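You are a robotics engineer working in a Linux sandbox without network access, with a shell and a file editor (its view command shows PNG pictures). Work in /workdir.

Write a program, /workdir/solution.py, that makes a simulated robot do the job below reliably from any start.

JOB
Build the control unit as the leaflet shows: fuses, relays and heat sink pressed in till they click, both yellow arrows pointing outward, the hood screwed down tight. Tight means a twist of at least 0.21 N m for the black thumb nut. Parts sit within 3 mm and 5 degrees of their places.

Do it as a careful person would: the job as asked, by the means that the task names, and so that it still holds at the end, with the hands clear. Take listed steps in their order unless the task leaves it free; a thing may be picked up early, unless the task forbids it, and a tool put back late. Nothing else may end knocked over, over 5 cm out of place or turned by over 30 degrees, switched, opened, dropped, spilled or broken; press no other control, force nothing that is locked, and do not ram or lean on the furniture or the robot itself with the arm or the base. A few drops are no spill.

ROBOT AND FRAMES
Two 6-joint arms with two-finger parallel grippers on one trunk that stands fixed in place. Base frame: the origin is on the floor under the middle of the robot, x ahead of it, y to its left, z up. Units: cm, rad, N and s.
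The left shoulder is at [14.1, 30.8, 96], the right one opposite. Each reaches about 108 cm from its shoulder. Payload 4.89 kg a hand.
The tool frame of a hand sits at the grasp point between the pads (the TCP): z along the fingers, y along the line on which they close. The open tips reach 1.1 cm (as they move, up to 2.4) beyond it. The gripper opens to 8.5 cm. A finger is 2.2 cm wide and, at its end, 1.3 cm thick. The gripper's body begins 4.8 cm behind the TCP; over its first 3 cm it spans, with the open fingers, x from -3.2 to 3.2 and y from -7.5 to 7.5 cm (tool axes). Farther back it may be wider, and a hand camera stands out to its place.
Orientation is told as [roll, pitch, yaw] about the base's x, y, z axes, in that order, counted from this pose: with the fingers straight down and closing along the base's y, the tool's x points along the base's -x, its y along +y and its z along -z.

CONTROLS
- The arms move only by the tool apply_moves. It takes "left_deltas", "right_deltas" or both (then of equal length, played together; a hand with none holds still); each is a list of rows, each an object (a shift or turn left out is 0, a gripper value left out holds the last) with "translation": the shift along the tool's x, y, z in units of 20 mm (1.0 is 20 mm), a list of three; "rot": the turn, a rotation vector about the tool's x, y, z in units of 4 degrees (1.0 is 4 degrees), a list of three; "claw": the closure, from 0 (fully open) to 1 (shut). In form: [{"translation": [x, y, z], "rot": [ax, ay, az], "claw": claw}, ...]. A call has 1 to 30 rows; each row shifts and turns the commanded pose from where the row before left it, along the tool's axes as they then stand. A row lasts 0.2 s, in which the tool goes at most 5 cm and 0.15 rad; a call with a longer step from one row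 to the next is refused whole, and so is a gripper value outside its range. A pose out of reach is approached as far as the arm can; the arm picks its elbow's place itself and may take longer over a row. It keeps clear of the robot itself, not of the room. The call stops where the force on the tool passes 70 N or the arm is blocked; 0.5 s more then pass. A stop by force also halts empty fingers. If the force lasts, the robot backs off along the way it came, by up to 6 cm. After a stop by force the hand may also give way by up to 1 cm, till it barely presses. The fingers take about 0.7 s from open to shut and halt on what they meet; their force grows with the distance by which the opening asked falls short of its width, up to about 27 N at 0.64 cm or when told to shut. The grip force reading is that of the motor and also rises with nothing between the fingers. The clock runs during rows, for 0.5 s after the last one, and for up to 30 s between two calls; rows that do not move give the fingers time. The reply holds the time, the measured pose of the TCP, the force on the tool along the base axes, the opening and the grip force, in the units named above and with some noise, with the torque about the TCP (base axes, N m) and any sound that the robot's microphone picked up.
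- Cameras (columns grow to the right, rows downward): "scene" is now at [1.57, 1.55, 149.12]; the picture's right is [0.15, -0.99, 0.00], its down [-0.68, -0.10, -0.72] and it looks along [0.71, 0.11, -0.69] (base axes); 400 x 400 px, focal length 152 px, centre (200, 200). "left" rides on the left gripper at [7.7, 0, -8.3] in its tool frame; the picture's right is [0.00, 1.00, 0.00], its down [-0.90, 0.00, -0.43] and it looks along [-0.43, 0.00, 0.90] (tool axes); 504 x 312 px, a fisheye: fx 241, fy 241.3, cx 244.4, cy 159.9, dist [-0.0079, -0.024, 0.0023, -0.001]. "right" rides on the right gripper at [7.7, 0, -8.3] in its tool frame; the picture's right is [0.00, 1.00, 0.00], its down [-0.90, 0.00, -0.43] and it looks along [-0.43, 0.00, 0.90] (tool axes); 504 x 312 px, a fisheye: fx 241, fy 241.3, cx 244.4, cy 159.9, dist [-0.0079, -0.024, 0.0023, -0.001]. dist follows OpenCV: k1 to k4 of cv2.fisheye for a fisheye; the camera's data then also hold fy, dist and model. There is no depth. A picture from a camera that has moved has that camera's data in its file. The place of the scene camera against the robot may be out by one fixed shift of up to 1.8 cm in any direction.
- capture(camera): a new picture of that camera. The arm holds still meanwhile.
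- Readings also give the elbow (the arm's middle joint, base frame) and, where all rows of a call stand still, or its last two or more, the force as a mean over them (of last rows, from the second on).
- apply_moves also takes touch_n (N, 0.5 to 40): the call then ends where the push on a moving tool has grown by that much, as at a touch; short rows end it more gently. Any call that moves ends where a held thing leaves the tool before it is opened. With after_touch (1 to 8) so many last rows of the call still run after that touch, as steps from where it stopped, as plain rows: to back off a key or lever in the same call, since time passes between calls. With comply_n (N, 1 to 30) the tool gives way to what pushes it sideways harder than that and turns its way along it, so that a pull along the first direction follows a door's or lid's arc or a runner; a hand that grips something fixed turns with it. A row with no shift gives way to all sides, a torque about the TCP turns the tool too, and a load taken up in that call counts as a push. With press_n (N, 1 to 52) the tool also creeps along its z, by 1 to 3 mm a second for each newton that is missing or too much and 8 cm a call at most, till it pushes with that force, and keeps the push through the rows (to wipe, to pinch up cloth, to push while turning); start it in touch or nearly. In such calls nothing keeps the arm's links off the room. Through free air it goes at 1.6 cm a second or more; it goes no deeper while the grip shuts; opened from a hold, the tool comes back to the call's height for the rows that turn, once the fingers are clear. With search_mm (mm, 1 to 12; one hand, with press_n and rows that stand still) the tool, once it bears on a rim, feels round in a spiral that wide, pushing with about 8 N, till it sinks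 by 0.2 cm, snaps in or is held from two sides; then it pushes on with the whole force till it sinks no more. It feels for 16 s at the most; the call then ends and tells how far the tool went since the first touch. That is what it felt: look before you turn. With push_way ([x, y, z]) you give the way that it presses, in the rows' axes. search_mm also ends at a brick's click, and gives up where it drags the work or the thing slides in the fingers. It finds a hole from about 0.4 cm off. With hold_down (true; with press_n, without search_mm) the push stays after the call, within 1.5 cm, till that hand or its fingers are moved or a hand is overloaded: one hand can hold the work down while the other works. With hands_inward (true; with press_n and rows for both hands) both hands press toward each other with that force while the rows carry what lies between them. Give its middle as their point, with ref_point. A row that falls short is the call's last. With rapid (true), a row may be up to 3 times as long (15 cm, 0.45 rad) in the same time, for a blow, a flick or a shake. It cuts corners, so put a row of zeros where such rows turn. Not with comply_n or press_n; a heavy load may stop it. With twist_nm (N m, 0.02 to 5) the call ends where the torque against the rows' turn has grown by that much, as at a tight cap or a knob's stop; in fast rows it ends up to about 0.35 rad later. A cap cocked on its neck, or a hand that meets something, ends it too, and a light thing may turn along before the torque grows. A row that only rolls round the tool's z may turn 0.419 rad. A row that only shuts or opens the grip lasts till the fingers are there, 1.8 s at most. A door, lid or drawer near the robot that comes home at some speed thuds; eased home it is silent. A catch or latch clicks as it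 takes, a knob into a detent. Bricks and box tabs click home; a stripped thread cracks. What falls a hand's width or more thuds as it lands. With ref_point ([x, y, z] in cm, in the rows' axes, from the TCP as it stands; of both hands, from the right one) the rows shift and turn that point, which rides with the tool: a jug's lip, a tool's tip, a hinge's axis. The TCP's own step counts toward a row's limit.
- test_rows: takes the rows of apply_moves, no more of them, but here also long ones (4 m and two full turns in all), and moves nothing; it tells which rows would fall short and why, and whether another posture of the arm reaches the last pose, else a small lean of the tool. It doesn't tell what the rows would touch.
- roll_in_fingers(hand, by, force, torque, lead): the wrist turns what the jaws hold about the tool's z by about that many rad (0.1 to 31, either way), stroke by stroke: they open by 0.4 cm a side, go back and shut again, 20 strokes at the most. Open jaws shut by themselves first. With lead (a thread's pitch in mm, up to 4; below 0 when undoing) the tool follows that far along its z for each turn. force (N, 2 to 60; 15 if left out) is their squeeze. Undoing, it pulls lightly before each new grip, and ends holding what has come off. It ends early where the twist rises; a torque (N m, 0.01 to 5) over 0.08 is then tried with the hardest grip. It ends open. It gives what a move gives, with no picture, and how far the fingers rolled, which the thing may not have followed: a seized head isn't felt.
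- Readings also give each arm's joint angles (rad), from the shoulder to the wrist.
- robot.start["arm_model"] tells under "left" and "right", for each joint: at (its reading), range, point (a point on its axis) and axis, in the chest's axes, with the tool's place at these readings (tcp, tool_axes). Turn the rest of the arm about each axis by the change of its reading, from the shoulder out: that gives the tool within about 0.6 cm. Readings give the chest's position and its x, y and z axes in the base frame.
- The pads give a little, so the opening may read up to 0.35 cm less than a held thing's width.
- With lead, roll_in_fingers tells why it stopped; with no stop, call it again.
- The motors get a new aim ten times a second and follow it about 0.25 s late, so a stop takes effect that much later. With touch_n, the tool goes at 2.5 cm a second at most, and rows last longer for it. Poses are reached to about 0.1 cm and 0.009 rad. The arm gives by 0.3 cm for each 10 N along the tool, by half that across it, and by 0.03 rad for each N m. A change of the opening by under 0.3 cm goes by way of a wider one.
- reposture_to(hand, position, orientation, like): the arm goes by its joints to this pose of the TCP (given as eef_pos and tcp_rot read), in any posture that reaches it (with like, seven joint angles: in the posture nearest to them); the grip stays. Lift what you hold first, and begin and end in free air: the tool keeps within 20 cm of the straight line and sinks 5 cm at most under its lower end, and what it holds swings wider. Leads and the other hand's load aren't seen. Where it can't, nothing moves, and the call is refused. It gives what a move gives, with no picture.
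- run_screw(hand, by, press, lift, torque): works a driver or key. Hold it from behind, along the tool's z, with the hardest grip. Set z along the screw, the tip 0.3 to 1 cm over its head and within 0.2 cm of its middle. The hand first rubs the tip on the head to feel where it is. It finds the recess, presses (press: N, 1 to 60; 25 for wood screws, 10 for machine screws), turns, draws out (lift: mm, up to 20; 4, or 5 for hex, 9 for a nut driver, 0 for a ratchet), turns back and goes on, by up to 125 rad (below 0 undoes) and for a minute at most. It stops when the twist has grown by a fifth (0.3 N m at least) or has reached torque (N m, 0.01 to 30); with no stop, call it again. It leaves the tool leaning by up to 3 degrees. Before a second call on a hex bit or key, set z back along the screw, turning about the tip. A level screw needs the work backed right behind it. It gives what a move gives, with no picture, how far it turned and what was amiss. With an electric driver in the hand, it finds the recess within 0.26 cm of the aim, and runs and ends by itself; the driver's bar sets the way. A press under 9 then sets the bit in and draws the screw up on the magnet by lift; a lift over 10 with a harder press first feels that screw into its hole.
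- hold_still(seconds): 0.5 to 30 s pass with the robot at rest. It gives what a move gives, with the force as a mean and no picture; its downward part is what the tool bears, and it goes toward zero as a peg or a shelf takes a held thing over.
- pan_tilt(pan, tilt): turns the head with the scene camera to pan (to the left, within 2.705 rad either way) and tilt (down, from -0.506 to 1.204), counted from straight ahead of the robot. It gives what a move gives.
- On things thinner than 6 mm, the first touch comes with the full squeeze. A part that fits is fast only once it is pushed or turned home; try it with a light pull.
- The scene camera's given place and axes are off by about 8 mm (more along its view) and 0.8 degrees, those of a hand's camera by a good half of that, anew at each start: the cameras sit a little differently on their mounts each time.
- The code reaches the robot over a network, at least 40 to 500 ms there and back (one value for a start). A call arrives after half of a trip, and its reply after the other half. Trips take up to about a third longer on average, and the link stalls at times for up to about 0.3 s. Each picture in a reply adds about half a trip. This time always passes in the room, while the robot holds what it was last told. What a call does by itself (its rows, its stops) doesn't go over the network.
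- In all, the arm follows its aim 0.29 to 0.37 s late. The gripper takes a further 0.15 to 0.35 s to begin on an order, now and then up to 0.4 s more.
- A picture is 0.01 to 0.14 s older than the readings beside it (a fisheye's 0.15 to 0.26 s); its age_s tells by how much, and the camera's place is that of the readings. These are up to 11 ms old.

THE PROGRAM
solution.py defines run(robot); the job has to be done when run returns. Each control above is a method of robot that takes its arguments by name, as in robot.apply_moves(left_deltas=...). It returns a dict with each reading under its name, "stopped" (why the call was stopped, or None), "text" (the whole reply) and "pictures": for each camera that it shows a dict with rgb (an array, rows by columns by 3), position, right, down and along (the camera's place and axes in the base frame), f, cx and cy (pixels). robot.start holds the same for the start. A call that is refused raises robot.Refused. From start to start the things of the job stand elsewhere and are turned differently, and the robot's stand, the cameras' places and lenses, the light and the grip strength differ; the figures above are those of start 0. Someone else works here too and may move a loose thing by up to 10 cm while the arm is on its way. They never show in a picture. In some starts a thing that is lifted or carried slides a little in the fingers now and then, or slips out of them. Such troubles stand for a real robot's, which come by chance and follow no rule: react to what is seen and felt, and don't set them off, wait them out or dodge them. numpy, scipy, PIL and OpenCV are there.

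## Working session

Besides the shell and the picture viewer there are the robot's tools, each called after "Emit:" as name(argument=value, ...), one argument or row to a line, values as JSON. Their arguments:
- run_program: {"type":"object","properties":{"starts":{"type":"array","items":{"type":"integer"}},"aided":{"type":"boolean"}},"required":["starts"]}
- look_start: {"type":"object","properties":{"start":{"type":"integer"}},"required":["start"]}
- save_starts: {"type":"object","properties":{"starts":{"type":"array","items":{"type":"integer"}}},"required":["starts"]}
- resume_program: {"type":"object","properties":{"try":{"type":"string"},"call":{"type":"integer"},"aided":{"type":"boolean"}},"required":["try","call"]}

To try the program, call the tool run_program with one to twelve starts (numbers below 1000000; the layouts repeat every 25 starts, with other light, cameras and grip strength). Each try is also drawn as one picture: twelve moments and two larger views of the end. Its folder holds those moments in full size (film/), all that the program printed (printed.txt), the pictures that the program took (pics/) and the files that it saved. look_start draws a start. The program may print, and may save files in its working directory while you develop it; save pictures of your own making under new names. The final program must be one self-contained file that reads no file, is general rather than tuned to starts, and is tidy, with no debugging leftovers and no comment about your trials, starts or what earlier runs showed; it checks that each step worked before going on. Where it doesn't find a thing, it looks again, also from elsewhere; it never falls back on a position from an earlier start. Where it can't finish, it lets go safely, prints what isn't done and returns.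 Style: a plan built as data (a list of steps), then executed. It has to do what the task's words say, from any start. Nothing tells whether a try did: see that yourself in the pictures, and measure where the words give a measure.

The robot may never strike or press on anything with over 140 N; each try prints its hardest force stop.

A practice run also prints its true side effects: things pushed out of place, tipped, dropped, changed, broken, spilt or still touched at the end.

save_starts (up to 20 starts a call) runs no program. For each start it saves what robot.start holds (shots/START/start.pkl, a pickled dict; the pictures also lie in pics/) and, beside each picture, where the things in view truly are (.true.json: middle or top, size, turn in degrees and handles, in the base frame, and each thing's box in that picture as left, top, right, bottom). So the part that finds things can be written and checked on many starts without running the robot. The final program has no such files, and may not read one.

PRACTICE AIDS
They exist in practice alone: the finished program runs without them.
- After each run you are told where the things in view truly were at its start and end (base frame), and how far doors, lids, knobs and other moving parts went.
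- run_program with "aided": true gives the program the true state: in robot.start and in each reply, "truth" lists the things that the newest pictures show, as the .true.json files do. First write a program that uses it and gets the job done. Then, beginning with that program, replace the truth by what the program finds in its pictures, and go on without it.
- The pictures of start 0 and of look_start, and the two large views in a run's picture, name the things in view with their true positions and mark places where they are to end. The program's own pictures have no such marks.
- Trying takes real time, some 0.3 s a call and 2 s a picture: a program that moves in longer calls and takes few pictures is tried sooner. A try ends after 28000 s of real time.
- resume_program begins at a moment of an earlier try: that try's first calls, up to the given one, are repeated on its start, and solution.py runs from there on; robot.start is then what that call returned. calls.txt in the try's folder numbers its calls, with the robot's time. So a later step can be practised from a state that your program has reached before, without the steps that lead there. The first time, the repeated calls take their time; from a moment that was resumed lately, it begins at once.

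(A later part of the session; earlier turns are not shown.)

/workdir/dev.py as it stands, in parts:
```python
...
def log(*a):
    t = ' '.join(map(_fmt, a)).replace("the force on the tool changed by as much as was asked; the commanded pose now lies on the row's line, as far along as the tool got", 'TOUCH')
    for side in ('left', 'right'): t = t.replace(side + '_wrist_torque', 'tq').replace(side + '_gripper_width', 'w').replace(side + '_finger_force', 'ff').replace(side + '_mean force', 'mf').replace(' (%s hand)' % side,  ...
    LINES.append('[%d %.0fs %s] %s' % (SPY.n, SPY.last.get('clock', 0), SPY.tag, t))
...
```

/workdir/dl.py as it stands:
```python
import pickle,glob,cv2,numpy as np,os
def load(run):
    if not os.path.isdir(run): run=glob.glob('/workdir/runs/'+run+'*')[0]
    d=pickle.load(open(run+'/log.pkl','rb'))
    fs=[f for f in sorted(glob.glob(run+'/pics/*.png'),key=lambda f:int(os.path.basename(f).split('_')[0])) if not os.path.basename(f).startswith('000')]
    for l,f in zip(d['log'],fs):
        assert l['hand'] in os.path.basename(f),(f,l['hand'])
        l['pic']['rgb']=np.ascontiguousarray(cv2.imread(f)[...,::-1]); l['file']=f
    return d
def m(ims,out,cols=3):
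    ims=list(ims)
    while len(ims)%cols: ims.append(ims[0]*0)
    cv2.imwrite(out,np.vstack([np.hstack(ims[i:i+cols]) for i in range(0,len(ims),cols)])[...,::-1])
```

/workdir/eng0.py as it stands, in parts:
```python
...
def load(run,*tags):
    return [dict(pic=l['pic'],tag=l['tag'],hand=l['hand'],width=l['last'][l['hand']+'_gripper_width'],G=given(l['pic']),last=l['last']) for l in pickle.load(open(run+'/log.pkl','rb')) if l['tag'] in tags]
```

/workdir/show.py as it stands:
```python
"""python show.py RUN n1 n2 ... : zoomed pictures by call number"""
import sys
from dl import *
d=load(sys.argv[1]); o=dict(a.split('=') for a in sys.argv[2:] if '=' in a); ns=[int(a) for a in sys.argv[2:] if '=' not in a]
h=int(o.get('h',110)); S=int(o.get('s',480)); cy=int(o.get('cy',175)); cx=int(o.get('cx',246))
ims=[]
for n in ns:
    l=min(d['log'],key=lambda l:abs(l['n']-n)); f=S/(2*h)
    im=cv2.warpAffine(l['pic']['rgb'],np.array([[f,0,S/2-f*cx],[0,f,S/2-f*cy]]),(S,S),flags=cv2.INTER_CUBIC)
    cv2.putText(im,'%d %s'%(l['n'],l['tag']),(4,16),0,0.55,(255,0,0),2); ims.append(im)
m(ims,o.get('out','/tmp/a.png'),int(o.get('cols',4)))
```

Emit:
run_program(
  starts=[141,107,133,135,101,136,103,104,105,106,108,109],
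  aided=true,
)

```text
start 141: the program ran to its end; ended at 1134 s after 394 calls; force stops 0; side effects: none; picture: runs/022_start141/film.png
truly, at the start (base frame, cm): control board middle [45.7, -18.3, 75.4], turned 108.0 degrees; white spacer middle [74.9, -53.0, 74.6], turned -170.0 degrees; white spacer middle [61.5, -17.0, 74.6], turned -69.0 degrees; white spacer middle [82.8, -55.9, 74.6], turned 161.0 degrees; cooling fan middle [85.5, -67.2, 76.5], turned -12.0 degrees; mains inlet middle [91.5, -65.4, 75.6], turned 48.0 degrees; clear hood middle [104.6, -42.9, 78.7], turned 128.0 degrees; cartridge fuse middle [69.7, -11.9, 75.3], turned -46.0 degrees; cartridge fuse middle [73.1, -8.6, 75.3], turned -46.0 degrees; plug-in relay middle [62.5, -22.7, 75.2], turned -9.0 degrees; plug-in relay middle [58.8, 1.4, 75.2], turned 14.0 degrees; heat sink middle [79.7, -29.8, 75.2], turned -59.0 degrees; black thumb nut middle [89.1, -33.3, 74.9], turned -130.0 degrees; black thumb nut middle [102.9, -66.9, 74.9], turned 138.0 degrees; fuse rest middle [71.3, -10.3, 74.6], turned -46.0 degrees; steel chassis middle [73.3, -38.4, 77.9], turned -45.0 degrees
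truly, at the end (base frame, cm): control board middle [73.4, -38.4, 77.3], turned -45.0 degrees; white spacer middle [80.4, -39.8, 75.3], turned 13.0 degrees; white spacer middle [71.9, -31.2, 75.3], turned -83.0 degrees; cooling fan middle [66.4, -31.3, 77.2], turned -46.0 degrees; clear hood middle [73.4, -38.4, 79.4], turned 134.0 degrees; cartridge fuse middle [73.8, -43.1, 77.0], turned -45.0 degrees; plug-in relay middle [71.4, -33.5, 77.3], turned -45.0 degrees; plug-in relay middle [68.5, -36.3, 77.3], turned -45.0 degrees; heat sink middle [77.8, -38.8, 77.3], turned -46.0 degrees; black thumb nut middle [64.0, -35.2, 81.4], turned -165.0 degrees
The control unit is built.
|spa t2.04 p0.07 |spa t0.68 p0.08 |spa t0.07 |spa t1.99 p0.63 p0.07 |boa SLID0.35 t0.20 |fus t0.36 p0.24 snap p-0.06 |fus t0.39 p0.22 snap p-0.06 |sin snap t0.10 |rel snap t0.07 |rel snap t0.06 |inl t0.08 |fan t0.05 |hoo t0.13 |nut t1.31 p1.23 p0.64 r38.1 |nut down t1.35 p1.29 p0.69 r37.9
real 1461 s, cpu 94 s, calls 394, pictures 115, clock 1133.5

start 107: the program ran to its end; ended at 1023 s after 446 calls; force stops 0; side effects: none; picture: runs/022_start107/film.png
truly, at the start (base frame, cm): control board middle [73.9, 45.8, 75.4], turned 48.0 degrees; white spacer middle [60.5, 37.8, 74.6], turned 14.0 degrees; white spacer middle [61.7, 17.5, 74.6], turned -36.0 degrees; cooling fan middle [66.5, -9.9, 76.5], turned 135.0 degrees; mains inlet middle [91.7, 22.8, 75.6], turned -56.0 degrees; clear hood middle [90.2, -12.3, 78.7], turned 170.0 degrees; cartridge fuse middle [88.7, 33.3, 75.3], turned -109.0 degrees; cartridge fuse middle [93.3, 31.7, 75.3], turned -109.0 degrees; plug-in relay middle [102.2, 50.2, 75.2], turned 142.0 degrees; plug-in relay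 middle [81.1, 62.4, 75.2], turned -89.0 degrees; heat sink middle [91.3, 52.4, 75.2], turned 112.0 degrees; black thumb nut middle [67.0, -26.8, 74.9], turned -152.0 degrees; black thumb nut middle [66.3, 0.8, 74.9], turned -127.0 degrees; steel chassis middle [74.7, 21.0, 77.9], turned -90.0 degrees
truly, at the end (base frame, cm): control board middle [74.7, 21.1, 77.3], turned -90.0 degrees; cooling fan middle [66.5, -9.9, 76.5], turned 135.0 degrees; mains inlet middle [91.7, 22.8, 75.6], turned -56.0 degrees; clear hood middle [90.2, -12.3, 78.7], turned 170.0 degrees; cartridge fuse middle [74.2, 17.4, 76.9], turned 90.0 degrees; cartridge fuse middle [71.7, 17.5, 76.9], turned 90.0 degrees; plug-in relay middle [102.2, 50.2, 75.2], turned 142.0 degrees; plug-in relay middle [81.1, 62.4, 75.2], turned -89.0 degrees; heat sink middle [77.6, 17.7, 77.3], turned 90.0 degrees; black thumb nut middle [67.0, -26.8, 74.9], turned -152.0 degrees; black thumb nut middle [66.3, 0.8, 74.9], turned -127.0 degrees; blue power relay middle [69.0, -66.6, 76.7], turned 180.0 degrees
Stopped: no sink is in sight.
Not fitted: sink, relay, relay, inlet, fan, hood, nut, nut.
|spa t0.09 |spa down t0.08 |spa t0.08 |spa down t2.10 p2.02 p0.03 |boa t0.10 |fus t0.38 p0.23 snap p-0.09 |fus t0.43 p0.34 p-0.00 snap p-0.27 |sin EXAM(0.37/0.0/0.00) t0.73 p0.68 p0.64 probe snap t0.21 p0.20 p0.18 p0.19 p-0.25 TROUBLE(stopped in row 3 (left hand): held t) SWEEP EXAM() EXAM() EXAM() SWEEP EXAM() TROUBLE(no sink is in sight)
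real 1405 s, cpu 269 s, calls 446, pictures 165, clock 1023.2

start 133: the program ran to its end; ended at 1289 s after 453 calls; force stops 0; side effects: none; picture: runs/022_start133/film.png
truly, at the start (base frame, cm): control board middle [75.8, 52.1, 75.4], turned 86.0 degrees; white spacer middle [64.4, 21.8, 74.6], turned -102.0 degrees; cooling fan middle [75.4, -13.2, 76.5], turned 22.0 degrees; mains inlet middle [65.3, -10.3, 75.6], turned 141.0 degrees; clear hood middle [94.3, -6.8, 78.7], turned 93.0 degrees; cartridge fuse middle [86.9, 48.0, 75.3], turned -97.0 degrees; cartridge fuse middle [91.6, 47.4, 75.3], turned -97.0 degrees; plug-in relay middle [79.5, 73.7, 75.2], turned 118.0 degrees; plug-in relay middle [95.6, 71.7, 75.2], turned -171.0 degrees; heat sink middle [70.8, 63.7, 75.2], turned 130.0 degrees; black thumb nut middle [93.0, 25.8, 74.9], turned -139.0 degrees; black thumb nut middle [73.0, 9.5, 74.9], turned -57.0 degrees
truly, at the end (base frame, cm): control board middle [74.7, 30.9, 77.3], turned -89.0 degrees; cooling fan middle [74.5, 40.8, 77.2], turned -89.0 degrees; mains inlet middle [74.8, 21.4, 76.3], turned -90.0 degrees; clear hood middle [74.5, 31.0, 79.4], turned -89.0 degrees; cartridge fuse middle [74.2, 27.2, 77.0], turned 91.0 degrees; cartridge fuse middle [71.7, 27.2, 77.0], turned 91.0 degrees; plug-in relay middle [76.7, 35.8, 77.3], turned 91.0 degrees; plug-in relay middle [72.7, 35.8, 77.3], turned -89.0 degrees; heat sink middle [77.6, 27.6, 77.3], turned 91.0 degrees; black thumb nut middle [70.1, 39.8, 81.4], turned -153.0 degrees; black thumb nut middle [79.1, 22.2, 81.4], turned -71.0 degrees; blue power relay middle [69.0, -56.6, 76.7], turned 180.0 degrees
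The control unit is built.
|spa t1.12 p0.08 |spa t0.52 p0.08 |spa t2.09 p0.37 p0.06 |spa t0.06 |boa t0.43 p0.32 p0.32 |fus t0.45 p0.23 snap p-0.06 |fus t0.37 p0.22 snap p-0.09 |sin EXAM(0.39/0.0/0.00) snap t0.09 |rel snap t0.11 |rel down t0.52 snap p0.07 |inl t0.84 p0.05 |fan t0.09 |hoo t1.49 p0.23 |nut t1.32 p1.14 p0.72 r37.7 |nut t1.25 p0.69 r38.2
real 1599 s, cpu 138 s, calls 453, pictures 138, clock 1289.2

start 135: the program ran to its end; ended at 1394 s after 506 calls; force stops 0; side effects: none; picture: runs/022_start135/film.png
truly, at the start (base frame, cm): control board middle [56.0, -22.3, 75.4], turned 66.0 degrees; white spacer middle [78.1, -20.1, 74.6], turned -141.0 degrees; white spacer middle [67.4, -49.0, 74.6], turned -135.0 degrees; white spacer middle [80.0, -10.9, 74.6], turned 115.0 degrees; cooling fan middle [89.1, -64.7, 76.5], turned -16.0 degrees; mains inlet middle [94.7, -36.4, 75.6], turned 15.0 degrees; clear hood middle [103.8, -52.6, 78.7], turned 45.0 degrees; cartridge fuse middle [65.6, -12.6, 75.3], turned -46.0 degrees; cartridge fuse middle [69.1, -9.2, 75.3], turned -46.0 degrees; plug-in relay middle [86.9, -21.7, 75.2], turned -82.0 degrees; plug-in relay middle [60.4, -2.4, 75.2], turned 133.0 degrees; heat sink middle [70.2, 2.8, 75.2], turned 76.0 degrees; black thumb nut middle [83.0, -56.4, 74.9], turned 19.0 degrees; steel chassis middle [73.3, -38.4, 77.9], turned -45.0 degrees; fuse rest middle [67.3, -10.9, 74.6], turned -46.0 degrees
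truly, at the end (base frame, cm): control board middle [73.4, -38.4, 77.3], turned -45.0 degrees; white spacer middle [74.7, -45.4, 75.3], turned -163.0 degrees; white spacer middle [66.2, -37.0, 75.3], turned -134.0 degrees; white spacer middle [71.9, -31.3, 75.3], turned 101.0 degrees; cooling fan middle [66.4, -31.4, 77.2], turned -45.0 degrees; mains inlet middle [80.1, -45.1, 76.3], turned -45.0 degrees; clear hood middle [73.3, -38.4, 79.4], turned -45.0 degrees; cartridge fuse middle [75.7, -41.4, 77.2], turned -45.0 degrees; plug-in relay middle [71.3, -33.5, 77.3], turned -45.0 degrees; plug-in relay middle [68.5, -36.3, 77.3], turned 135.0 degrees; heat sink middle [77.8, -38.7, 77.3], turned -45.0 degrees; black thumb nut middle [63.9, -35.2, 81.4], turned -137.0 degrees
No click was heard from a fuse.
The control unit is built.
|spa t0.08 |spa TROUBLE(spacer has slipped out) fell [-1.2  5.5  1.2] tilt 0 EXAM(0.48/0.0/0.00) t-0.01 |spa down t0.54 p0.06 |spa t2.07 p2.05 p0.07 |boa TROUBLE(board is not where it was) SLID0.35 t0.24 |fus t0.40 p0.31 p0.12 p-0.05 p-0.13 TH0.15 TH0.12 TH0.24 TH0.21 TH0.04 TH0.02 |fus t0.34 p0.25 snap p-0.12 |sin snap t0.05 |rel t0.61 snap p0.07 |rel t0.59 snap p0.04 |inl t0.90 p0.04 |fan SLID0.40 t0.05 |hoo t0.19 |nut t1.24 p0.68 r38.0 |nut TROUBLE(nut has slipped out) fell [17.2 -7.3  0.8] tilt 0 EXAM(0.63/0.0/0.00) t0.69 r38.2
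real 1640 s, cpu 134 s, calls 506, pictures 150, clock 1393.7

start 101: the program ran to its end; ended at 1124 s after 387 calls; force stops 0; side effects: none; picture: runs/022_start101/film.png
truly, at the start (base frame, cm): control board middle [71.5, 42.7, 75.4], turned -162.0 degrees; white spacer middle [63.2, 19.8, 74.6], turned -39.0 degrees; white spacer middle [85.5, 38.9, 74.6], turned 48.0 degrees; white spacer middle [68.9, -5.2, 74.6], turned -135.0 degrees; white spacer middle [89.0, 28.2, 74.6], turned -63.0 degrees; cooling fan middle [90.5, 10.6, 76.5], turned -164.0 degrees; mains inlet middle [85.7, -2.9, 75.6], turned -20.0 degrees; clear hood middle [103.7, -11.1, 78.7], turned 60.0 degrees; cartridge fuse middle [92.5, 38.0, 75.3], turned -81.0 degrees; cartridge fuse middle [97.2, 38.7, 75.3], turned -81.0 degrees; plug-in relay middle [99.3, 45.5, 75.2], turned -116.0 degrees; plug-in relay middle [80.9, 52.9, 75.2], turned 141.0 degrees; heat sink middle [91.8, 47.2, 75.2], turned -4.0 degrees; black thumb nut middle [71.6, -0.6, 74.9], turned 11.0 degrees; black thumb nut middle [76.7, -9.7, 74.9], turned -107.0 degrees; steel chassis middle [74.7, 21.0, 77.9], turned -90.0 degrees
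truly, at the end (base frame, cm): control board middle [74.8, 21.0, 77.3], turned -90.0 degrees; cooling fan middle [74.7, 30.9, 77.2], turned -89.0 degrees; mains inlet middle [74.8, 11.5, 76.3], turned -90.0 degrees; clear hood middle [74.8, 21.2, 79.4], turned 90.0 degrees; cartridge fuse middle [74.3, 17.4, 77.0], turned -90.0 degrees; cartridge fuse middle [71.8, 17.3, 77.0], turned 90.0 degrees; plug-in relay middle [72.7, 25.9, 77.3], turned 90.0 degrees; plug-in relay middle [76.7, 26.0, 77.3], turned 90.0 degrees; heat sink middle [77.7, 17.7, 77.3], turned -90.0 degrees; black thumb nut middle [70.3, 29.8, 81.4], turned 11.0 degrees; black thumb nut middle [79.1, 12.3, 81.4], turned -119.0 degrees; blue power relay middle [69.0, -66.6, 76.7], turned 180.0 degrees
The control unit is built.
|spa t0.04 |spa t0.07 |spa t0.08 |spa t2.07 p0.08 |boa t0.08 |fus t0.41 p0.26 snap p-0.11 |fus t0.38 p0.28 snap p-0.08 |sin snap t0.09 |rel snap t0.09 |rel down snap t0.12 |inl t0.86 p0.07 |fan t0.07 |hoo t0.12 |nut t1.27 p0.70 r38.0 |nut t1.26 p0.66 r38.0
real 1451 s, cpu 105 s, calls 387, pictures 114, clock 1123.7

start 136: the program ran to its end; ended at 1193 s after 400 calls; force stops 0; side effects: none; picture: runs/022_start136/film.png
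truly, at the start (base frame, cm): control board middle [49.2, -21.4, 75.4], turned -42.0 degrees; white spacer middle [54.9, -10.0, 74.6], turned 77.0 degrees; cooling fan middle [107.4, -63.7, 76.5], turned -90.0 degrees; mains inlet middle [93.3, -56.1, 75.6], turned 89.0 degrees; clear hood middle [108.2, -41.5, 78.7], turned 134.0 degrees; cartridge fuse middle [74.3, -20.4, 75.3], turned -44.0 degrees; plug-in relay middle [62.8, -10.5, 75.2], turned -88.0 degrees; plug-in relay middle [89.1, -21.0, 75.2], turned -31.0 degrees; heat sink middle [61.3, -25.3, 75.2], turned 37.0 degrees; black thumb nut middle [67.2, -46.6, 74.9], turned 27.0 degrees; black thumb nut middle [91.5, -30.9, 74.9], turned 168.0 degrees; fuse rest middle [76.0, -18.7, 74.6], turned -44.0 degrees; steel chassis middle [73.3, -38.4, 77.9], turned -45.0 degrees
truly, at the end (base frame, cm): control board middle [73.4, -38.4, 77.3], turned -45.0 degrees; white spacer middle [66.2, -37.0, 75.3], turned 62.0 degrees; white spacer middle [71.9, -31.2, 75.3], turned 144.0 degrees; white spacer middle [80.3, -39.8, 75.3], turned 88.0 degrees; white spacer middle [74.7, -45.5, 75.3], turned 9.0 degrees; cooling fan middle [66.4, -31.4, 77.2], turned -45.0 degrees; clear hood middle [73.3, -38.4, 79.4], turned 135.0 degrees; cartridge fuse middle [75.6, -41.3, 77.0], turned -45.0 degrees; cartridge fuse middle [73.8, -43.0, 77.0], turned -45.0 degrees; plug-in relay middle [68.5, -36.3, 77.3], turned 135.0 degrees; plug-in relay middle [71.3, -33.5, 77.3], turned -45.0 degrees; heat sink middle [77.8, -38.7, 77.3], turned -45.0 degrees; black thumb nut middle [64.0, -35.2, 81.4], turned -47.0 degrees; black thumb nut middle [82.6, -41.5, 81.4], turned 124.0 degrees
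The control unit is built.
|spa t0.07 |spa down t0.06 |spa t0.07 |spa t0.05 |boa t0.07 |fus t0.43 p0.34 snap p-0.06 |fus t0.36 p0.21 snap p-0.18 |sin snap t0.34 |rel snap t0.12 |rel snap t0.08 |inl t0.07 |fan down t1.16 p1.12 p0.09 |hoo t0.13 |nut t0.68 r38.2 |nut t1.41 p1.40 p0.68 r38.0
real 1464 s, cpu 105 s, calls 400, pictures 117, clock 1192.8

start 103: the program ran to its end; ended at 1428 s after 574 calls; force stops 0; side effects: unit spacer on the floor; picture: runs/022_start103/film.png
truly, at the start (base frame, cm): control board middle [70.4, 64.7, 75.4], turned -119.0 degrees; white spacer middle [75.9, 8.2, 74.6], turned 168.0 degrees; white spacer middle [69.1, 43.0, 74.6], turned 54.0 degrees; white spacer middle [63.3, 46.5, 74.6], turned 45.0 degrees; cooling fan middle [64.8, -10.0, 76.5], turned -73.0 degrees; mains inlet middle [72.8, -4.7, 75.6], turned -112.0 degrees; clear hood middle [91.2, -6.8, 78.7], turned -96.0 degrees; cartridge fuse middle [81.4, 47.3, 75.3], turned -106.0 degrees; cartridge fuse middle [86.0, 46.0, 75.3], turned -106.0 degrees; plug-in relay middle [87.8, 33.5, 75.2], turned -169.0 degrees; heat sink middle [81.8, 56.4, 75.2], turned -179.0 degrees; black thumb nut middle [69.7, 0.4, 74.9], turned -175.0 degrees; black thumb nut middle [87.5, 9.1, 74.9], turned -162.0 degrees; steel chassis middle [74.7, 26.0, 77.9], turned -90.0 degrees
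truly, at the end (base frame, cm): control board middle [70.4, 64.7, 75.4], turned -119.0 degrees; white spacer middle [70.7, 20.1, 75.3], turned -167.0 degrees; white spacer middle [70.7, 32.0, 75.3], turned -32.0 degrees; cooling fan middle [64.8, -10.0, 76.5], turned -73.0 degrees; mains inlet middle [72.8, -4.7, 75.6], turned -112.0 degrees; clear hood middle [91.2, -6.8, 78.7], turned -96.0 degrees; cartridge fuse middle [81.4, 47.3, 75.3], turned -106.0 degrees; cartridge fuse middle [86.0, 46.0, 75.3], turned -106.0 degrees; plug-in relay middle [97.1, 58.7, 75.2], turned 47.0 degrees; plug-in relay middle [87.8, 33.5, 75.2], turned -169.0 degrees; heat sink middle [81.8, 56.4, 75.2], turned -179.0 degrees; black thumb nut middle [69.7, 0.4, 74.9], turned -175.0 degrees; black thumb nut middle [87.5, 9.1, 74.9], turned -162.0 degrees; blue power relay middle [69.0, -61.6, 76.7], turned 180.0 degrees
Stopped: no spacer is in sight.
Not fitted: spacer, board, fuse, fuse, sink, relay, relay, inlet, fan, hood, nut, nut.
{'stop': 7, 'drops': {'spacer': 1, 'fuse': 1}} |spa TROUBLE(DROP spacer) fell [ -1.9 -11.9   0.6] tilt 0 t0.07 |spa TROUBLE(DROP spacer) fell [16.4 -4.9  0.6] tilt 90 t1.29 p0.08 |spa SWEEP EXAM(0.35/1.6/0.00) RIGHT-0.91 down EXAM(0.53/0.0/0.00) thud TROUBLE(DROP spacer) fell [ 10.2  -6.9 -73.4] tilt 90 SWEEP SWEEP t0.06 |spa SWEEP SWEEP TROUBLE(no spacer is in sight)
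real 1514 s, cpu 211 s, calls 571, pictures 236, clock 1427.5

start 104: the program ran to its end; ended at 1244 s after 618 calls; force stops 0; side effects: unit spacer on the floor; picture: runs/022_start104/film.png
truly, at the start (base frame, cm): control board middle [70.7, 56.1, 75.4], turned 57.0 degrees; white spacer middle [64.7, 39.4, 74.6], turned -47.0 degrees; white spacer middle [63.7, 6.2, 74.6], turned -142.0 degrees; cooling fan middle [86.8, 22.7, 76.5], turned 155.0 degrees; mains inlet middle [68.1, -8.1, 75.6], turned -46.0 degrees; clear hood middle [89.7, -6.7, 78.7], turned -51.0 degrees; cartridge fuse middle [86.5, 46.5, 75.3], turned -125.0 degrees; cartridge fuse middle [90.4, 43.8, 75.3], turned -125.0 degrees; plug-in relay middle [87.0, 54.1, 75.2], turned -103.0 degrees; plug-in relay middle [80.3, 67.5, 75.2], turned -172.0 degrees; heat sink middle [77.0, 73.1, 75.2], turned 12.0 degrees; black thumb nut middle [65.5, -2.2, 74.9], turned -26.0 degrees; black thumb nut middle [69.4, 6.2, 74.9], turned -78.0 degrees; steel chassis middle [74.7, 31.0, 77.9], turned -90.0 degrees
truly, at the end (base frame, cm): control board middle [70.7, 56.1, 75.4], turned 57.0 degrees; white spacer middle [70.8, 37.0, 75.3], turned -128.0 degrees; white spacer middle [70.8, 25.0, 75.3], turned 129.0 degrees; cooling fan middle [86.8, 22.7, 76.5], turned 155.0 degrees; mains inlet middle [68.1, -8.1, 75.6], turned -46.0 degrees; clear hood middle [89.7, -6.7, 78.7], turned -51.0 degrees; cartridge fuse middle [86.5, 46.5, 75.3], turned -125.0 degrees; cartridge fuse middle [90.4, 43.8, 75.3], turned -125.0 degrees; plug-in relay middle [87.0, 54.1, 75.2], turned -103.0 degrees; plug-in relay middle [80.3, 67.5, 75.2], turned -172.0 degrees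; heat sink middle [77.0, 73.1, 75.2], turned 12.0 degrees; black thumb nut middle [65.5, -2.2, 74.9], turned -26.0 degrees; black thumb nut middle [69.4, 6.2, 74.9], turned -78.0 degrees; blue power relay middle [69.0, -56.6, 76.7], turned 180.0 degrees
Stopped: no spacer is in sight.
Not fitted: spacer, spacer, board, fuse, fuse, sink, relay, relay, inlet, fan, hood, nut, nut.
{'stop': 7, 'drops': {'spacer': 1, 'fuse': 1}} |spa TROUBLE(DROP spacer) fell [-5.7 -3.9  4.1] tilt 0 t0.05 |spa TROUBLE(DROP spacer) fell [ 23.9 -14.    0.6] tilt 90 down t2.06 p0.51 p0.07 |spa SWEEP SWEEP TROUBLE(DROP spacer) fell [10.  -1.8  1.3] tilt 90 SWEEP EXAM() SWEEP TROUBLE(no spacer is in sight)
real 1523 s, cpu 239 s, calls 615, pictures 264, clock 1244.2

start 105: the program ran to its end; ended at 1463 s after 426 calls; force stops 0; side effects: none; picture: runs/022_start105/film.png
truly, at the start (base frame, cm): control board middle [73.3, 54.6, 75.4], turned -167.0 degrees; white spacer middle [70.2, 3.0, 74.6], turned 164.0 degrees; white spacer middle [83.6, 47.4, 74.6], turned -149.0 degrees; cooling fan middle [70.5, -22.1, 76.5], turned -46.0 degrees; mains inlet middle [90.2, -15.6, 75.6], turned 91.0 degrees; clear hood middle [93.9, 3.2, 78.7], turned 86.0 degrees; cartridge fuse middle [87.8, 41.4, 75.3], turned -92.0 degrees; cartridge fuse middle [92.6, 41.2, 75.3], turned -92.0 degrees; plug-in relay middle [81.2, 40.5, 75.2], turned -88.0 degrees; plug-in relay middle [66.8, 43.3, 75.2], turned -99.0 degrees; heat sink middle [91.4, 55.0, 75.2], turned -2.0 degrees; black thumb nut middle [67.2, -12.8, 74.9], turned 35.0 degrees; black thumb nut middle [74.4, -0.1, 74.9], turned -78.0 degrees
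truly, at the end (base frame, cm): control board middle [73.3, 54.6, 75.4], turned -167.0 degrees; white spacer middle [84.8, 20.2, 74.6], turned 87.0 degrees; white spacer middle [89.4, 30.4, 74.6], turned 98.0 degrees; white spacer middle [70.2, 3.0, 74.6], turned 164.0 degrees; white spacer middle [83.6, 47.4, 74.6], turned -149.0 degrees; cooling fan middle [74.7, 30.8, 77.2], turned -90.0 degrees; mains inlet middle [74.7, 11.5, 76.3], turned -90.0 degrees; clear hood middle [74.8, 21.0, 79.4], turned 90.0 degrees; cartridge fuse middle [87.8, 41.4, 75.3], turned -92.0 degrees; cartridge fuse middle [92.6, 41.2, 75.3], turned -92.0 degrees; plug-in relay middle [81.2, 40.5, 75.2], turned -88.0 degrees; plug-in relay middle [66.8, 43.3, 75.2], turned -99.0 degrees; heat sink middle [91.4, 55.0, 75.2], turned -2.0 degrees; black thumb nut middle [79.0, 12.2, 81.4], turned 28.0 degrees; black thumb nut middle [70.3, 29.8, 81.4], turned 167.0 degrees; blue power relay middle [69.0, -66.6, 76.7], turned 180.0 degrees
The control unit is built.
{'only': ['inlet', 'fan', 'hood', 'nut'], 'drops': {'inlet': 1, 'nut': 1}} |inl down TROUBLE(DROP inlet) fell [19.3 -0.9  1.6] tilt 180 EXAM(0.59/3.1/0.00) RIGHT-0.91 down EXAM(0.65/1.6/0.00) RIGHT-0.91 down EXAM(0.70/0.0/0.00) t0.85 p0.07 |fan t1.08 p0.04 |hoo t0.41 p0.09 |nut TROUBLE(DROP nut) fell [24.  -2.9  1.4] tilt 90 EXAM(0.44/1.6/0.00) RIGHT-0.91 down EXAM(0.60/0.0/0.00) t0.73 r38.0 |nut TROUBLE(DROP nut) fell [20.8 -2.4  1.2] tilt 46 EXAM(0.60/0.8/0.00) RIGHT0.41 down EXAM(0.58/0.0/0.00) t1.37 p1.37 p1.36 probe t1.26 p0.70 r38.0
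real 1549 s, cpu 184 s, calls 423, pictures 133, clock 1463.0

start 106: the program ran to its end; ended at 1880 s after 620 calls; force stops 0; side effects: none; picture: runs/022_start106/film.png
truly, at the start (base frame, cm): control board middle [70.1, 45.0, 75.4], turned 93.0 degrees; white spacer middle [90.7, 49.4, 74.6], turned 24.0 degrees; white spacer middle [63.0, 24.9, 74.6], turned 130.0 degrees; white spacer middle [63.2, 12.1, 74.6], turned 164.0 degrees; cooling fan middle [86.0, 12.5, 76.5], turned -124.0 degrees; mains inlet middle [71.5, -23.3, 75.6], turned 47.0 degrees; clear hood middle [88.1, -19.8, 78.7], turned 107.0 degrees; cartridge fuse middle [83.0, 40.2, 75.3], turned -108.0 degrees; cartridge fuse middle [87.6, 38.7, 75.3], turned -108.0 degrees; plug-in relay middle [79.4, 52.3, 75.2], turned 2.0 degrees; plug-in relay middle [85.5, 20.4, 75.2], turned -142.0 degrees; heat sink middle [73.4, 58.8, 75.2], turned -34.0 degrees; black thumb nut middle [97.0, 12.3, 74.9], turned -90.0 degrees; black thumb nut middle [75.1, -5.6, 74.9], turned -147.0 degrees; steel chassis middle [74.7, 21.0, 77.9], turned -90.0 degrees; fuse rest middle [85.2, 39.5, 74.6], turned -108.0 degrees
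truly, at the end (base frame, cm): control board middle [70.1, 45.0, 75.4], turned 93.0 degrees; white spacer middle [90.7, 49.4, 74.6], turned 24.0 degrees; white spacer middle [63.0, 24.9, 74.6], turned 130.0 degrees; white spacer middle [63.2, 12.1, 74.6], turned 164.0 degrees; white spacer middle [94.3, 27.0, 74.6], turned -108.0 degrees; cooling fan middle [74.7, 30.9, 77.2], turned -89.0 degrees; mains inlet middle [74.7, 11.4, 76.3], turned -90.0 degrees; clear hood middle [74.7, 21.1, 79.4], turned 90.0 degrees; cartridge fuse middle [83.0, 40.2, 75.3], turned -108.0 degrees; plug-in relay middle [79.4, 52.3, 75.2], turned 2.0 degrees; plug-in relay middle [85.4, 20.5, 75.2], turned -142.0 degrees; heat sink middle [73.4, 58.8, 75.2], turned -34.0 degrees; black thumb nut middle [82.3, 4.9, 74.9], turned 122.0 degrees; black thumb nut middle [70.2, 29.8, 81.5], turned -103.0 degrees; steel chassis middle [74.7, 21.0, 77.9], turned -90.0 degrees; fuse rest middle [85.2, 39.5, 74.6], turned -108.0 degrees
{'only': ['inlet', 'fan', 'hood', 'nut'], 'drops': {'fan': 1, 'nut': 1, 'hood': 1}} |inl down t0.08 |fan TROUBLE(DROP fan) fell [4.8 8.1 2.9] tilt 81 EXAM(0.52/3.1/0.17) down EXAM(0.66/3.1/0.00) RIGHT-1.05 down SWEEP EXAM(0.58/1.6/0.00) down EXAM(0.48/1.6/0.00) down EXAM(0.46/1.6/0.00) down EXAM(0.49/1.6/0.00) down TROUBLE(fan cannot be gripped so that it goe) EXAM(0.61/1.6/0.02) down EXAM(0.64/1.6/0.00) down EXAM(0.63/1.6/0.00) down EXAM(0.61/1.6/0.00) RIGHT0.79 down EXAM(0.60/1.6/0.00) down EXAM(0.63/3.1/0.00) RIGHT0.79 down TROUBLE(fan cannot be gripped so that it goe) EXAM(0.56/1.6/0.00) RIGHT0.79 down EXAM(0.64/0.0/0.00) down t0.07 |hoo TROUBLE(DROP hood) fell [39.4 12.7  4.7] tilt 0 t0.45 p0.15 |nut down TROUBLE(DROP nut) t0.68 WALL-LIMIT
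real 1917 s, cpu 434 s, calls 617, pictures 193, clock 1879.4

start 108: the program ran to its end; ended at 648 s after 301 calls; force stops 0; side effects: none; picture: runs/022_start108/film.png
truly, at the start (base frame, cm): control board middle [75.8, 52.1, 75.4], turned 86.0 degrees; white spacer middle [75.4, 3.0, 74.6], turned -128.0 degrees; white spacer middle [64.4, 21.8, 74.6], turned -102.0 degrees; cooling fan middle [75.4, -13.2, 76.5], turned 22.0 degrees; mains inlet middle [65.3, -10.3, 75.6], turned 141.0 degrees; clear hood middle [94.3, -6.8, 78.7], turned 93.0 degrees; cartridge fuse middle [86.9, 48.0, 75.3], turned -97.0 degrees; cartridge fuse middle [91.6, 47.4, 75.3], turned -97.0 degrees; plug-in relay middle [79.5, 73.7, 75.2], turned 118.0 degrees; plug-in relay middle [95.6, 71.7, 75.2], turned -171.0 degrees; heat sink middle [70.8, 63.7, 75.2], turned 130.0 degrees; black thumb nut middle [93.0, 25.8, 74.9], turned -139.0 degrees; black thumb nut middle [73.0, 9.5, 74.9], turned -57.0 degrees
truly, at the end (base frame, cm): control board middle [74.7, 31.0, 77.3], turned -89.0 degrees; cooling fan middle [75.4, -13.2, 76.5], turned 22.0 degrees; mains inlet middle [65.3, -10.3, 75.6], turned 141.0 degrees; clear hood middle [94.3, -6.8, 78.7], turned 93.0 degrees; cartridge fuse middle [86.9, 48.0, 75.3], turned -97.0 degrees; cartridge fuse middle [91.6, 47.4, 75.3], turned -97.0 degrees; plug-in relay middle [79.5, 73.7, 75.2], turned 118.0 degrees; plug-in relay middle [95.6, 71.7, 75.2], turned -171.0 degrees; heat sink middle [70.8, 63.7, 75.2], turned 130.0 degrees; black thumb nut middle [93.0, 25.8, 74.9], turned -139.0 degrees; black thumb nut middle [73.0, 9.5, 74.9], turned -57.0 degrees; blue power relay middle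 [69.0, -56.6, 76.7], turned 180.0 degrees
Stopped: no board is in sight.
Not fitted: board, fuse, fuse, sink, relay, relay, inlet, fan, hood, nut, nut.
{'stop': 10, 'drops': {'fuse': 1, 'sink': 1, 'board': 1}} |spa t1.43 p0.08 |spa t0.07 |spa t0.07 |spa t2.05 p0.05 |boa TROUBLE(DROP board) fell [0.1 0.  3.3] tilt 0 TROUBLE(no board is in sight)
real 943 s, cpu 143 s, calls 300, pictures 121, clock 647.5

start 109: the program ran to its end; ended at 879 s after 374 calls; force stops 0; side effects: none; picture: runs/022_start109/film.png
truly, at the start (base frame, cm): control board middle [59.5, -14.8, 75.4], turned 130.0 degrees; white spacer middle [72.2, -16.9, 74.6], turned -103.0 degrees; white spacer middle [72.9, -38.8, 74.6], turned 43.0 degrees; white spacer middle [84.7, -52.2, 74.6], turned 21.0 degrees; cooling fan middle [100.7, -51.7, 76.5], turned 132.0 degrees; mains inlet middle [92.1, -42.3, 75.6], turned 152.0 degrees; clear hood middle [110.4, -35.6, 78.7], turned -38.0 degrees; cartridge fuse middle [87.1, -11.9, 75.3], turned -41.0 degrees; cartridge fuse middle [90.2, -8.3, 75.3], turned -41.0 degrees; plug-in relay middle [73.7, -3.3, 75.2], turned 90.0 degrees; plug-in relay middle [50.4, 1.0, 75.2], turned -145.0 degrees; heat sink middle [70.7, -7.7, 75.2], turned -22.0 degrees; black thumb nut middle [81.9, -46.6, 74.9], turned -117.0 degrees; black thumb nut middle [107.7, -59.2, 74.9], turned 68.0 degrees; steel chassis middle [80.4, -31.3, 77.9], turned -45.0 degrees
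truly, at the end (base frame, cm): control board middle [80.4, -31.2, 77.3], turned -45.0 degrees; cooling fan middle [100.7, -51.7, 76.5], turned 132.0 degrees; mains inlet middle [92.1, -42.3, 75.6], turned 152.0 degrees; clear hood middle [110.4, -35.6, 78.7], turned -38.0 degrees; cartridge fuse middle [82.7, -34.2, 76.9], turned -45.0 degrees; plug-in relay middle [73.7, -3.3, 75.2], turned 90.0 degrees; plug-in relay middle [50.4, 1.0, 75.2], turned -145.0 degrees; heat sink middle [70.7, -7.7, 75.2], turned -22.0 degrees; black thumb nut middle [81.9, -46.6, 74.9], turned -117.0 degrees
Stopped: no fuse is in sight.
Not fitted: fuse, sink, relay, relay, inlet, fan, hood, nut, nut.
{'stop': 10, 'drops': {'fuse': 1, 'relay': 1}} |spa t0.02 |spa t0.10 |spa down t2.05 p0.06 |spa t0.08 |boa t1.01 p0.98 p0.96 probe t0.06 |fus TROUBLE(DROP fuse) fell [2.1 4.  3. ] tilt 135 t0.38 p0.27 snap p-0.07 |fus SWEEP SWEEP TROUBLE(no fuse is in sight)
real 1080 s, cpu 135 s, calls 373, pictures 138, clock 879.1
```

```bash
cd /workdir; sed -n '/step 7 sink/,$p' runs/022_start107/dev.txt | cut -c1-210 | head -36; echo; sed -n '/step 5 fuse/,/step 6/p' runs/022_start135/dev.txt | cut -c1-200
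```

```text
======== step 7 sink cpu 82
[261 556s around sink] strays 7 ['0.34 [91.3 52.3 74. ]', '0.34 [91.3 52.3 74. ]', '0.34 [91.3 52.3 74. ]', '0.20 [91.4 52.4 74. ]']
[267 576s examine sink] identify ['[0 0] 0.37', '[0.  1.6] 0.15', '[1.6 1.6] 0.20', '[0.  3.1] 0.23'] ['0.36', '0.16', '0.17', '0.15', '0.21', '0.09', '0.15', '0.14', '0.16', '0.12', '0.11', '0.13'] [91.318 52.
[267 576s examine sink] grasp left 2.200 0.000 1.200 1.473
[270 588s close sink] close look 0.644 [0.03  0.002 0.    0.    0.    0.002] truth-est [-0.05  0.06  0.03] yaw 0.4 tilt 0
[272 592s close sink] gripped 2.230 [ 0.1 -0.6 -0.9] [ 0.006 -0.037  0.147  0.002  0.001  0.001]
[274 594s held sink] hold 2.230 0.640 0.000 0.000 truth-est [-0.01 -0.01 -0.05] yaw -0.6 tilt 0
[276 602s seat sink] hold 2.230 0.695 0.150 0.000 truth-est [ 0.03 -0.06  0.14] yaw 0.1 tilt 1
[276 602s seat sink] host 0.300 0.653 [-0.001 -0.004  0.     0.     0.    -0.001] truth-est [-0.05  0.05  0.1 ] yaw 0.1 tilt 0
[276 602s seat sink] align [ 0.08  -0.022  0.     0.001 -0.     0.   ]
[278 604s seat sink] hold 2.230 0.695 0.150 0.000 truth-est [ 0.02 -0.07  0.15] yaw 0.1 tilt 1
[278 604s seat sink] host 0.300 0.652 [-0.005 -0.011  0.     0.     0.    -0.   ] truth-est [-0.04  0.06  0.1 ] yaw 0.1 tilt 0
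[278 604s seat sink] align [-0.033 -0.041  0.     0.001 -0.001 -0.   ]
[279 606s seat sink] lowered 0.725 [0.6 0.4 1. ] tq: [-0.02, -0.04, 0.0] | w: 2.23 | ff: 21.6
[280 609s seat sink] pressed 9 0.675 [1.5 1.  8.5] mf: [-0.98, 0.67, 7.88] | tq: [-0.08, -0.11, -0.01] | w: 2.23 | ff: 21.8
[281 612s seat sink] pressed 14 0.635 [-1.2  0.5 13.7] mf: [-0.76, 0.31, 13.04] | tq: [-0.08, -0.13, 0.01] | w: 2.23 | ff: 22.3
[282 612s seat sink] hold 2.230 0.663 0.150 0.000 truth-est [-0.01 -0.05  0.12] yaw 0.1 tilt 1
[284 614s seat sink] hold 2.230 0.634 0.150 0.000 truth-est [0.02 0.   0.16] yaw 0.1 tilt 1
[284 614s seat sink] host 0.300 0.650 [-0.032 -0.05   0.     0.     0.    -0.001] truth-est [-0.01  0.01  0.1 ] yaw 0.2 tilt 0
[284 614s seat sink] align [-0.198  0.006  0.    -0.     0.002 -0.002]
[286 616s seat sink] hold 2.230 0.633 0.150 0.000 truth-est [-0.02 -0.01  0.14] yaw 0.1 tilt 1
[286 616s seat sink] host 0.300 0.640 [-0.093  0.069  0.     0.     0.    -0.008] truth-est [-0.02  0.04  0.1 ] yaw -0.3 tilt 0
[286 616s seat sink] align [-0.134  0.007  0.     0.     0.002 -0.01 ]
[287 618s seat sink] SOUND {'heard': 'snap'}
[288 618s seat sink] hold 2.230 0.653 0.150 0.000 truth-est [-0.04 -0.    0.15] yaw -0.4 tilt 1
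[288 618s seat sink] host 0.300 0.533 [0.02  0.022 0.    0.    0.    0.004] truth-est [-0.04  0.02  0.1 ] yaw 0.5 tilt 1
[288 618s seat sink] align [0.008 0.024 0.    0.002 0.003 0.002]
[290 622s seat sink] lowered 0.211 [-0.5 -1.   1.2] tq: [-0.06, 0.04, 0.03] | w: 2.23 | ff: 21.6
[291 625s seat sink] pressed 9 0.201 [ 2.6 -1.3  8.2] mf: [-0.79, 0.12, 8.13] | tq: [0.01, 0.13, 0.03] | w: 2.23 | ff: 22.0
[292 628s seat sink] pressed 14 0.181 [-1.  -0.1 13.1] mf: [-0.57, 0.22, 13.18] | tq: [0.04, 0.07, 0.04] | w: 2.23 | ff: 22.0
[293 631s seat sink] pressed 19 0.191 [-1.9  0.  19.2] mf: [-1.7, -0.04, 18.48] | tq: [0.0, 0.1, 0.05] | w: 2.23 | ff: 21.7
[294 634s seat sink] pressed 24 -0.249 [ 0.1  0.3 21.3] mf: [-1.83, -0.3, 21.74] | tq: [-0.02, 0.1, 0.06] | w: 2.23 | ff: 21.8
[295 634s seat sink] hold 2.230 0.652 -0.350 0.080 truth-est [ 0.03 -0.02 -0.28] yaw 0.3 tilt 0
[299 641s seat sink] TROUBLE stopped in row 3: the held thing left the tool; the commanded pose is now the measured one
[309 664s around sink] strays 4 []
[309 664s around sink] strays 0 []

======== step 5 fuse cpu 86
[224 494s hover fuse] grasp right 1.000 0.350 1.200 0.918
[227 501s close fuse] close look 0.418 [-0.004  0.015  0.     0.     0.     0.006] truth-est [ 0.05 -0.13 -0.08] yaw -0.4 tilt 9
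[230 506s close fuse] gripped 1.020 [ 0.8 -0.2  0. ] [ 0.121  0.019  0.045 -0.004  0.001  0.004]
[232 508s held fuse] hold 1.020 0.245 -0.100 0.000 truth-est [-0.14 -0.01 -0.  ] yaw -0.2 tilt 14
[234 515s seat fuse] hold 1.020 0.176 -0.100 0.000 truth-est [-0.13 -0.07 -0.01] yaw -0.2 tilt 15
[234 515s seat fuse] host 0.300 0.657 [-0.017  0.039  0.     0.     0.     0.002] truth-est [ 0.01 -0.06 -0.05] yaw -0.1 tilt 0
[234 515s seat fuse] align [ 0.133  0.029  0.     0.002 -0.002 -0.001]
[236 517s seat fuse] hold 1.020 0.193 -0.100 0.000 truth-est [-0.1  -0.07  0.02] yaw -0.2 tilt 15
[236 517s seat fuse] host 0.300 0.642 [ 0.007 -0.003  0.     0.     0.    -0.001] truth-est [-0.   -0.06 -0.05] yaw -0.1 tilt 0
[236 517s seat fuse] align [ 0.01  -0.054  0.     0.002 -0.002 -0.001]
[237 520s seat fuse] lowered 0.396 [0.1 0.7 0.2] tq: [-0.01, -0.04, -0.07] | w: 1.02 | ff: 27.3
[238 524s seat fuse] pressed 9 0.315 [0.9 0.4 8.3] mf: [0.22, 0.21, 7.93] | tq: [0.03, -0.03, -0.06] | w: 1.02 | ff: 26.3
[239 527s seat fuse] pressed 14 0.125 [ 0.   0.5 13.4] mf: [-0.42, 0.17, 12.56] | tq: [0.03, 0.01, 0.05] | w: 1.02 | ff: 26.9
[240 530s seat fuse] pressed 19 -0.054 [-2.3  1.  19.7] mf: [-1.72, 0.49, 17.8] | tq: [0.07, 0.14, 0.01] | w: 1.02 | ff: 27.2
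[241 533s seat fuse] pressed 24 -0.133 [-3.1  0.  23.3] mf: [-3.26, 0.77, 23.06] | tq: [0.1, 0.15, -0.02] | w: 1.02 | ff: 26.8
[242 533s seat fuse] hold 1.020 0.167 0.050 0.000 truth-est [ 0.03 -0.02 -0.2 ] yaw -0.2 tilt 15
[248 546s seat fuse] thumb 0 20 0.151 [-2.6  0.8 20.8] mf: [-2.91, 0.37, 17.7] | tq: [-0.11, -0.12, 0.0] | w: 0.01 | ff: 17.3
[249 549s seat fuse] thumb 0 30 0.121 [-6.8  1.2 30.4] mf: [-6.55, 1.09, 29.2] | tq: [-0.2, -0.09, -0.03] | w: 0.01 | ff: 16.8
[253 556s seat fuse] thumb 0.800 20 0.241 [-3.8  2.5 19.6] mf: [-3.99, 1.26, 17.99] | tq: [-0.11, -0.04, -0.02] | w: 0.01 | ff: 17.5
[254 560s seat fuse] thumb 0.800 30 0.211 [-7.4  4.1 31.8] mf: [-7.32, 3.32, 29.2] | tq: [-0.16, -0.05, -0.04] | w: 0.01 | ff: 17.4
[258 567s seat fuse] thumb -0.800 20 0.041 [-2.9 -0.5 20.5] mf: [-2.78, -0.38, 18.22] | tq: [-0.2, -0.09, -0.02] | w: 0.01 | ff: 17.0
[259 570s seat fuse] thumb -0.800 30 0.021 [-5.4  0.1 29.6] mf: [-6.1, 0.07, 29.04] | tq: [-0.25, -0.06, -0.05] | w: 0.01 | ff: 16.7
[263 577s done fuse] host 0.300 0.670 [ 0.052  0.046  0.     0.     0.    -0.001] truth-est [ 0.05 -0.01 -0.05] yaw -0.0 tilt 0
[263 577s done fuse] done 0.224 [ 0.01  -0.025 -0.1   -0.02  -0.018  0.017] truth-est [ 0.15 -0.21  0.14] yaw -0.0 tilt 19                          
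======== step 6 fuse cpu 89
```

```bash
cd /workdir; python - <<'E'
import pickle
d=pickle.load(open('runs/022_start107/log.pkl','rb'))
for c in d['calls']:
    if 275<=c['n']<=300: r=c['r']; print(c['n'],c['kw'],r['left_eef_pos'],r['left_wrist_force'],r['left_gripper_width'],str(r['stopped'])[:40])
E
python show.py 022_start135 227 232 236 242 263 h=70 cy=185 cols=5 s=320
```

```text
275 {'left_deltas': 30} [77.65, 17.61, 80.45] [0.2, -0.1, 0.3] 2.23 None
277 {'left_deltas': 4} [77.74, 17.65, 80.44] [-1.5, -0.4, -0.4] 2.23 None
279 {'left_deltas': 10, 'touch_n': 4} [77.88, 17.67, 79.99] [0.6, 0.4, 1.0] 2.23 stopped in row 5 (left hand): the force 
280 {'left_deltas': 12, 'press_n': 9, 'push_way': [0.0010517087249915427, 0.0010087489502780271, 0.9999989381665929]} [77.91, 17.62, 79.94] [1.5, 1.0, 8.5] 2.23 None
281 {'left_deltas': 12, 'press_n': 14, 'push_way': [0.002051705461889377, -0.004991215974389334, 0.9999854390278861]} [77.92, 17.6, 79.9] [-1.2, 0.5, 13.7] 2.23 None
283 {'left_deltas': 5, 'touch_n': 10} [77.88, 17.56, 79.97] [1.2, 0.4, 4.7] 2.23 None
285 {'left_deltas': 4} [77.72, 17.58, 79.95] [-0.1, -0.2, 4.2] 2.23 None
287 {'left_deltas': 4} [77.55, 17.6, 79.67] [0.5, 0.1, -2.2] 2.23 None
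289 {'left_deltas': 4} [77.55, 17.71, 79.71] [1.4, -2.0, -2.2] 2.23 None
290 {'left_deltas': 7, 'touch_n': 4} [77.58, 17.74, 79.48] [-0.5, -1.0, 1.2] 2.23 stopped in row 4 (left hand): the force 
291 {'left_deltas': 12, 'press_n': 9, 'push_way': [0.0031618243018913745, 0.0036873513273822673, 0.9999882030840525]} [77.61, 17.74, 79.47] [2.6, -1.3, 8.2] 2.23 None
292 {'left_deltas': 12, 'press_n': 14, 'push_way': [0.005161803800532477, 0.0016873688798313036, 0.9999852541751743]} [77.62, 17.73, 79.45] [-1.0, -0.1, 13.1] 2.23 None
293 {'left_deltas': 12, 'press_n': 19, 'push_way': [0.0021584562658365255, -0.00031430536061603326, 0.9999976211365148]} [77.65, 17.74, 79.46] [-1.9, 0.0, 19.2] 2.23 None
294 {'left_deltas': 12, 'press_n': 24, 'push_way': [0.002158456265836525, -0.0023142986409486564, 0.9999949925316368]} [77.69, 17.75, 79.02] [0.1, 0.3, 21.3] 2.23 None
296 {'left_deltas': 3} [77.73, 17.76, 79.0] [0.6, 1.0, -0.4] 2.61 None
297 {'left_deltas': 3} [77.57, 17.82, 80.71] [-0.5, 0.1, -0.3] 2.61 None
298 {'left_deltas': 3} [77.56, 17.81, 80.93] [-0.1, 0.1, 5.2] 0.01 None
299 {'left_deltas': 3} [77.56, 17.58, 81.49] [0.2, 0.0, -0.1] 0.01 stopped in row 3 (left hand): the held t
300 {'left_deltas': 2} [77.56, 17.58, 81.49] [1.2, 1.0, 0.4] 0.01 None
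```

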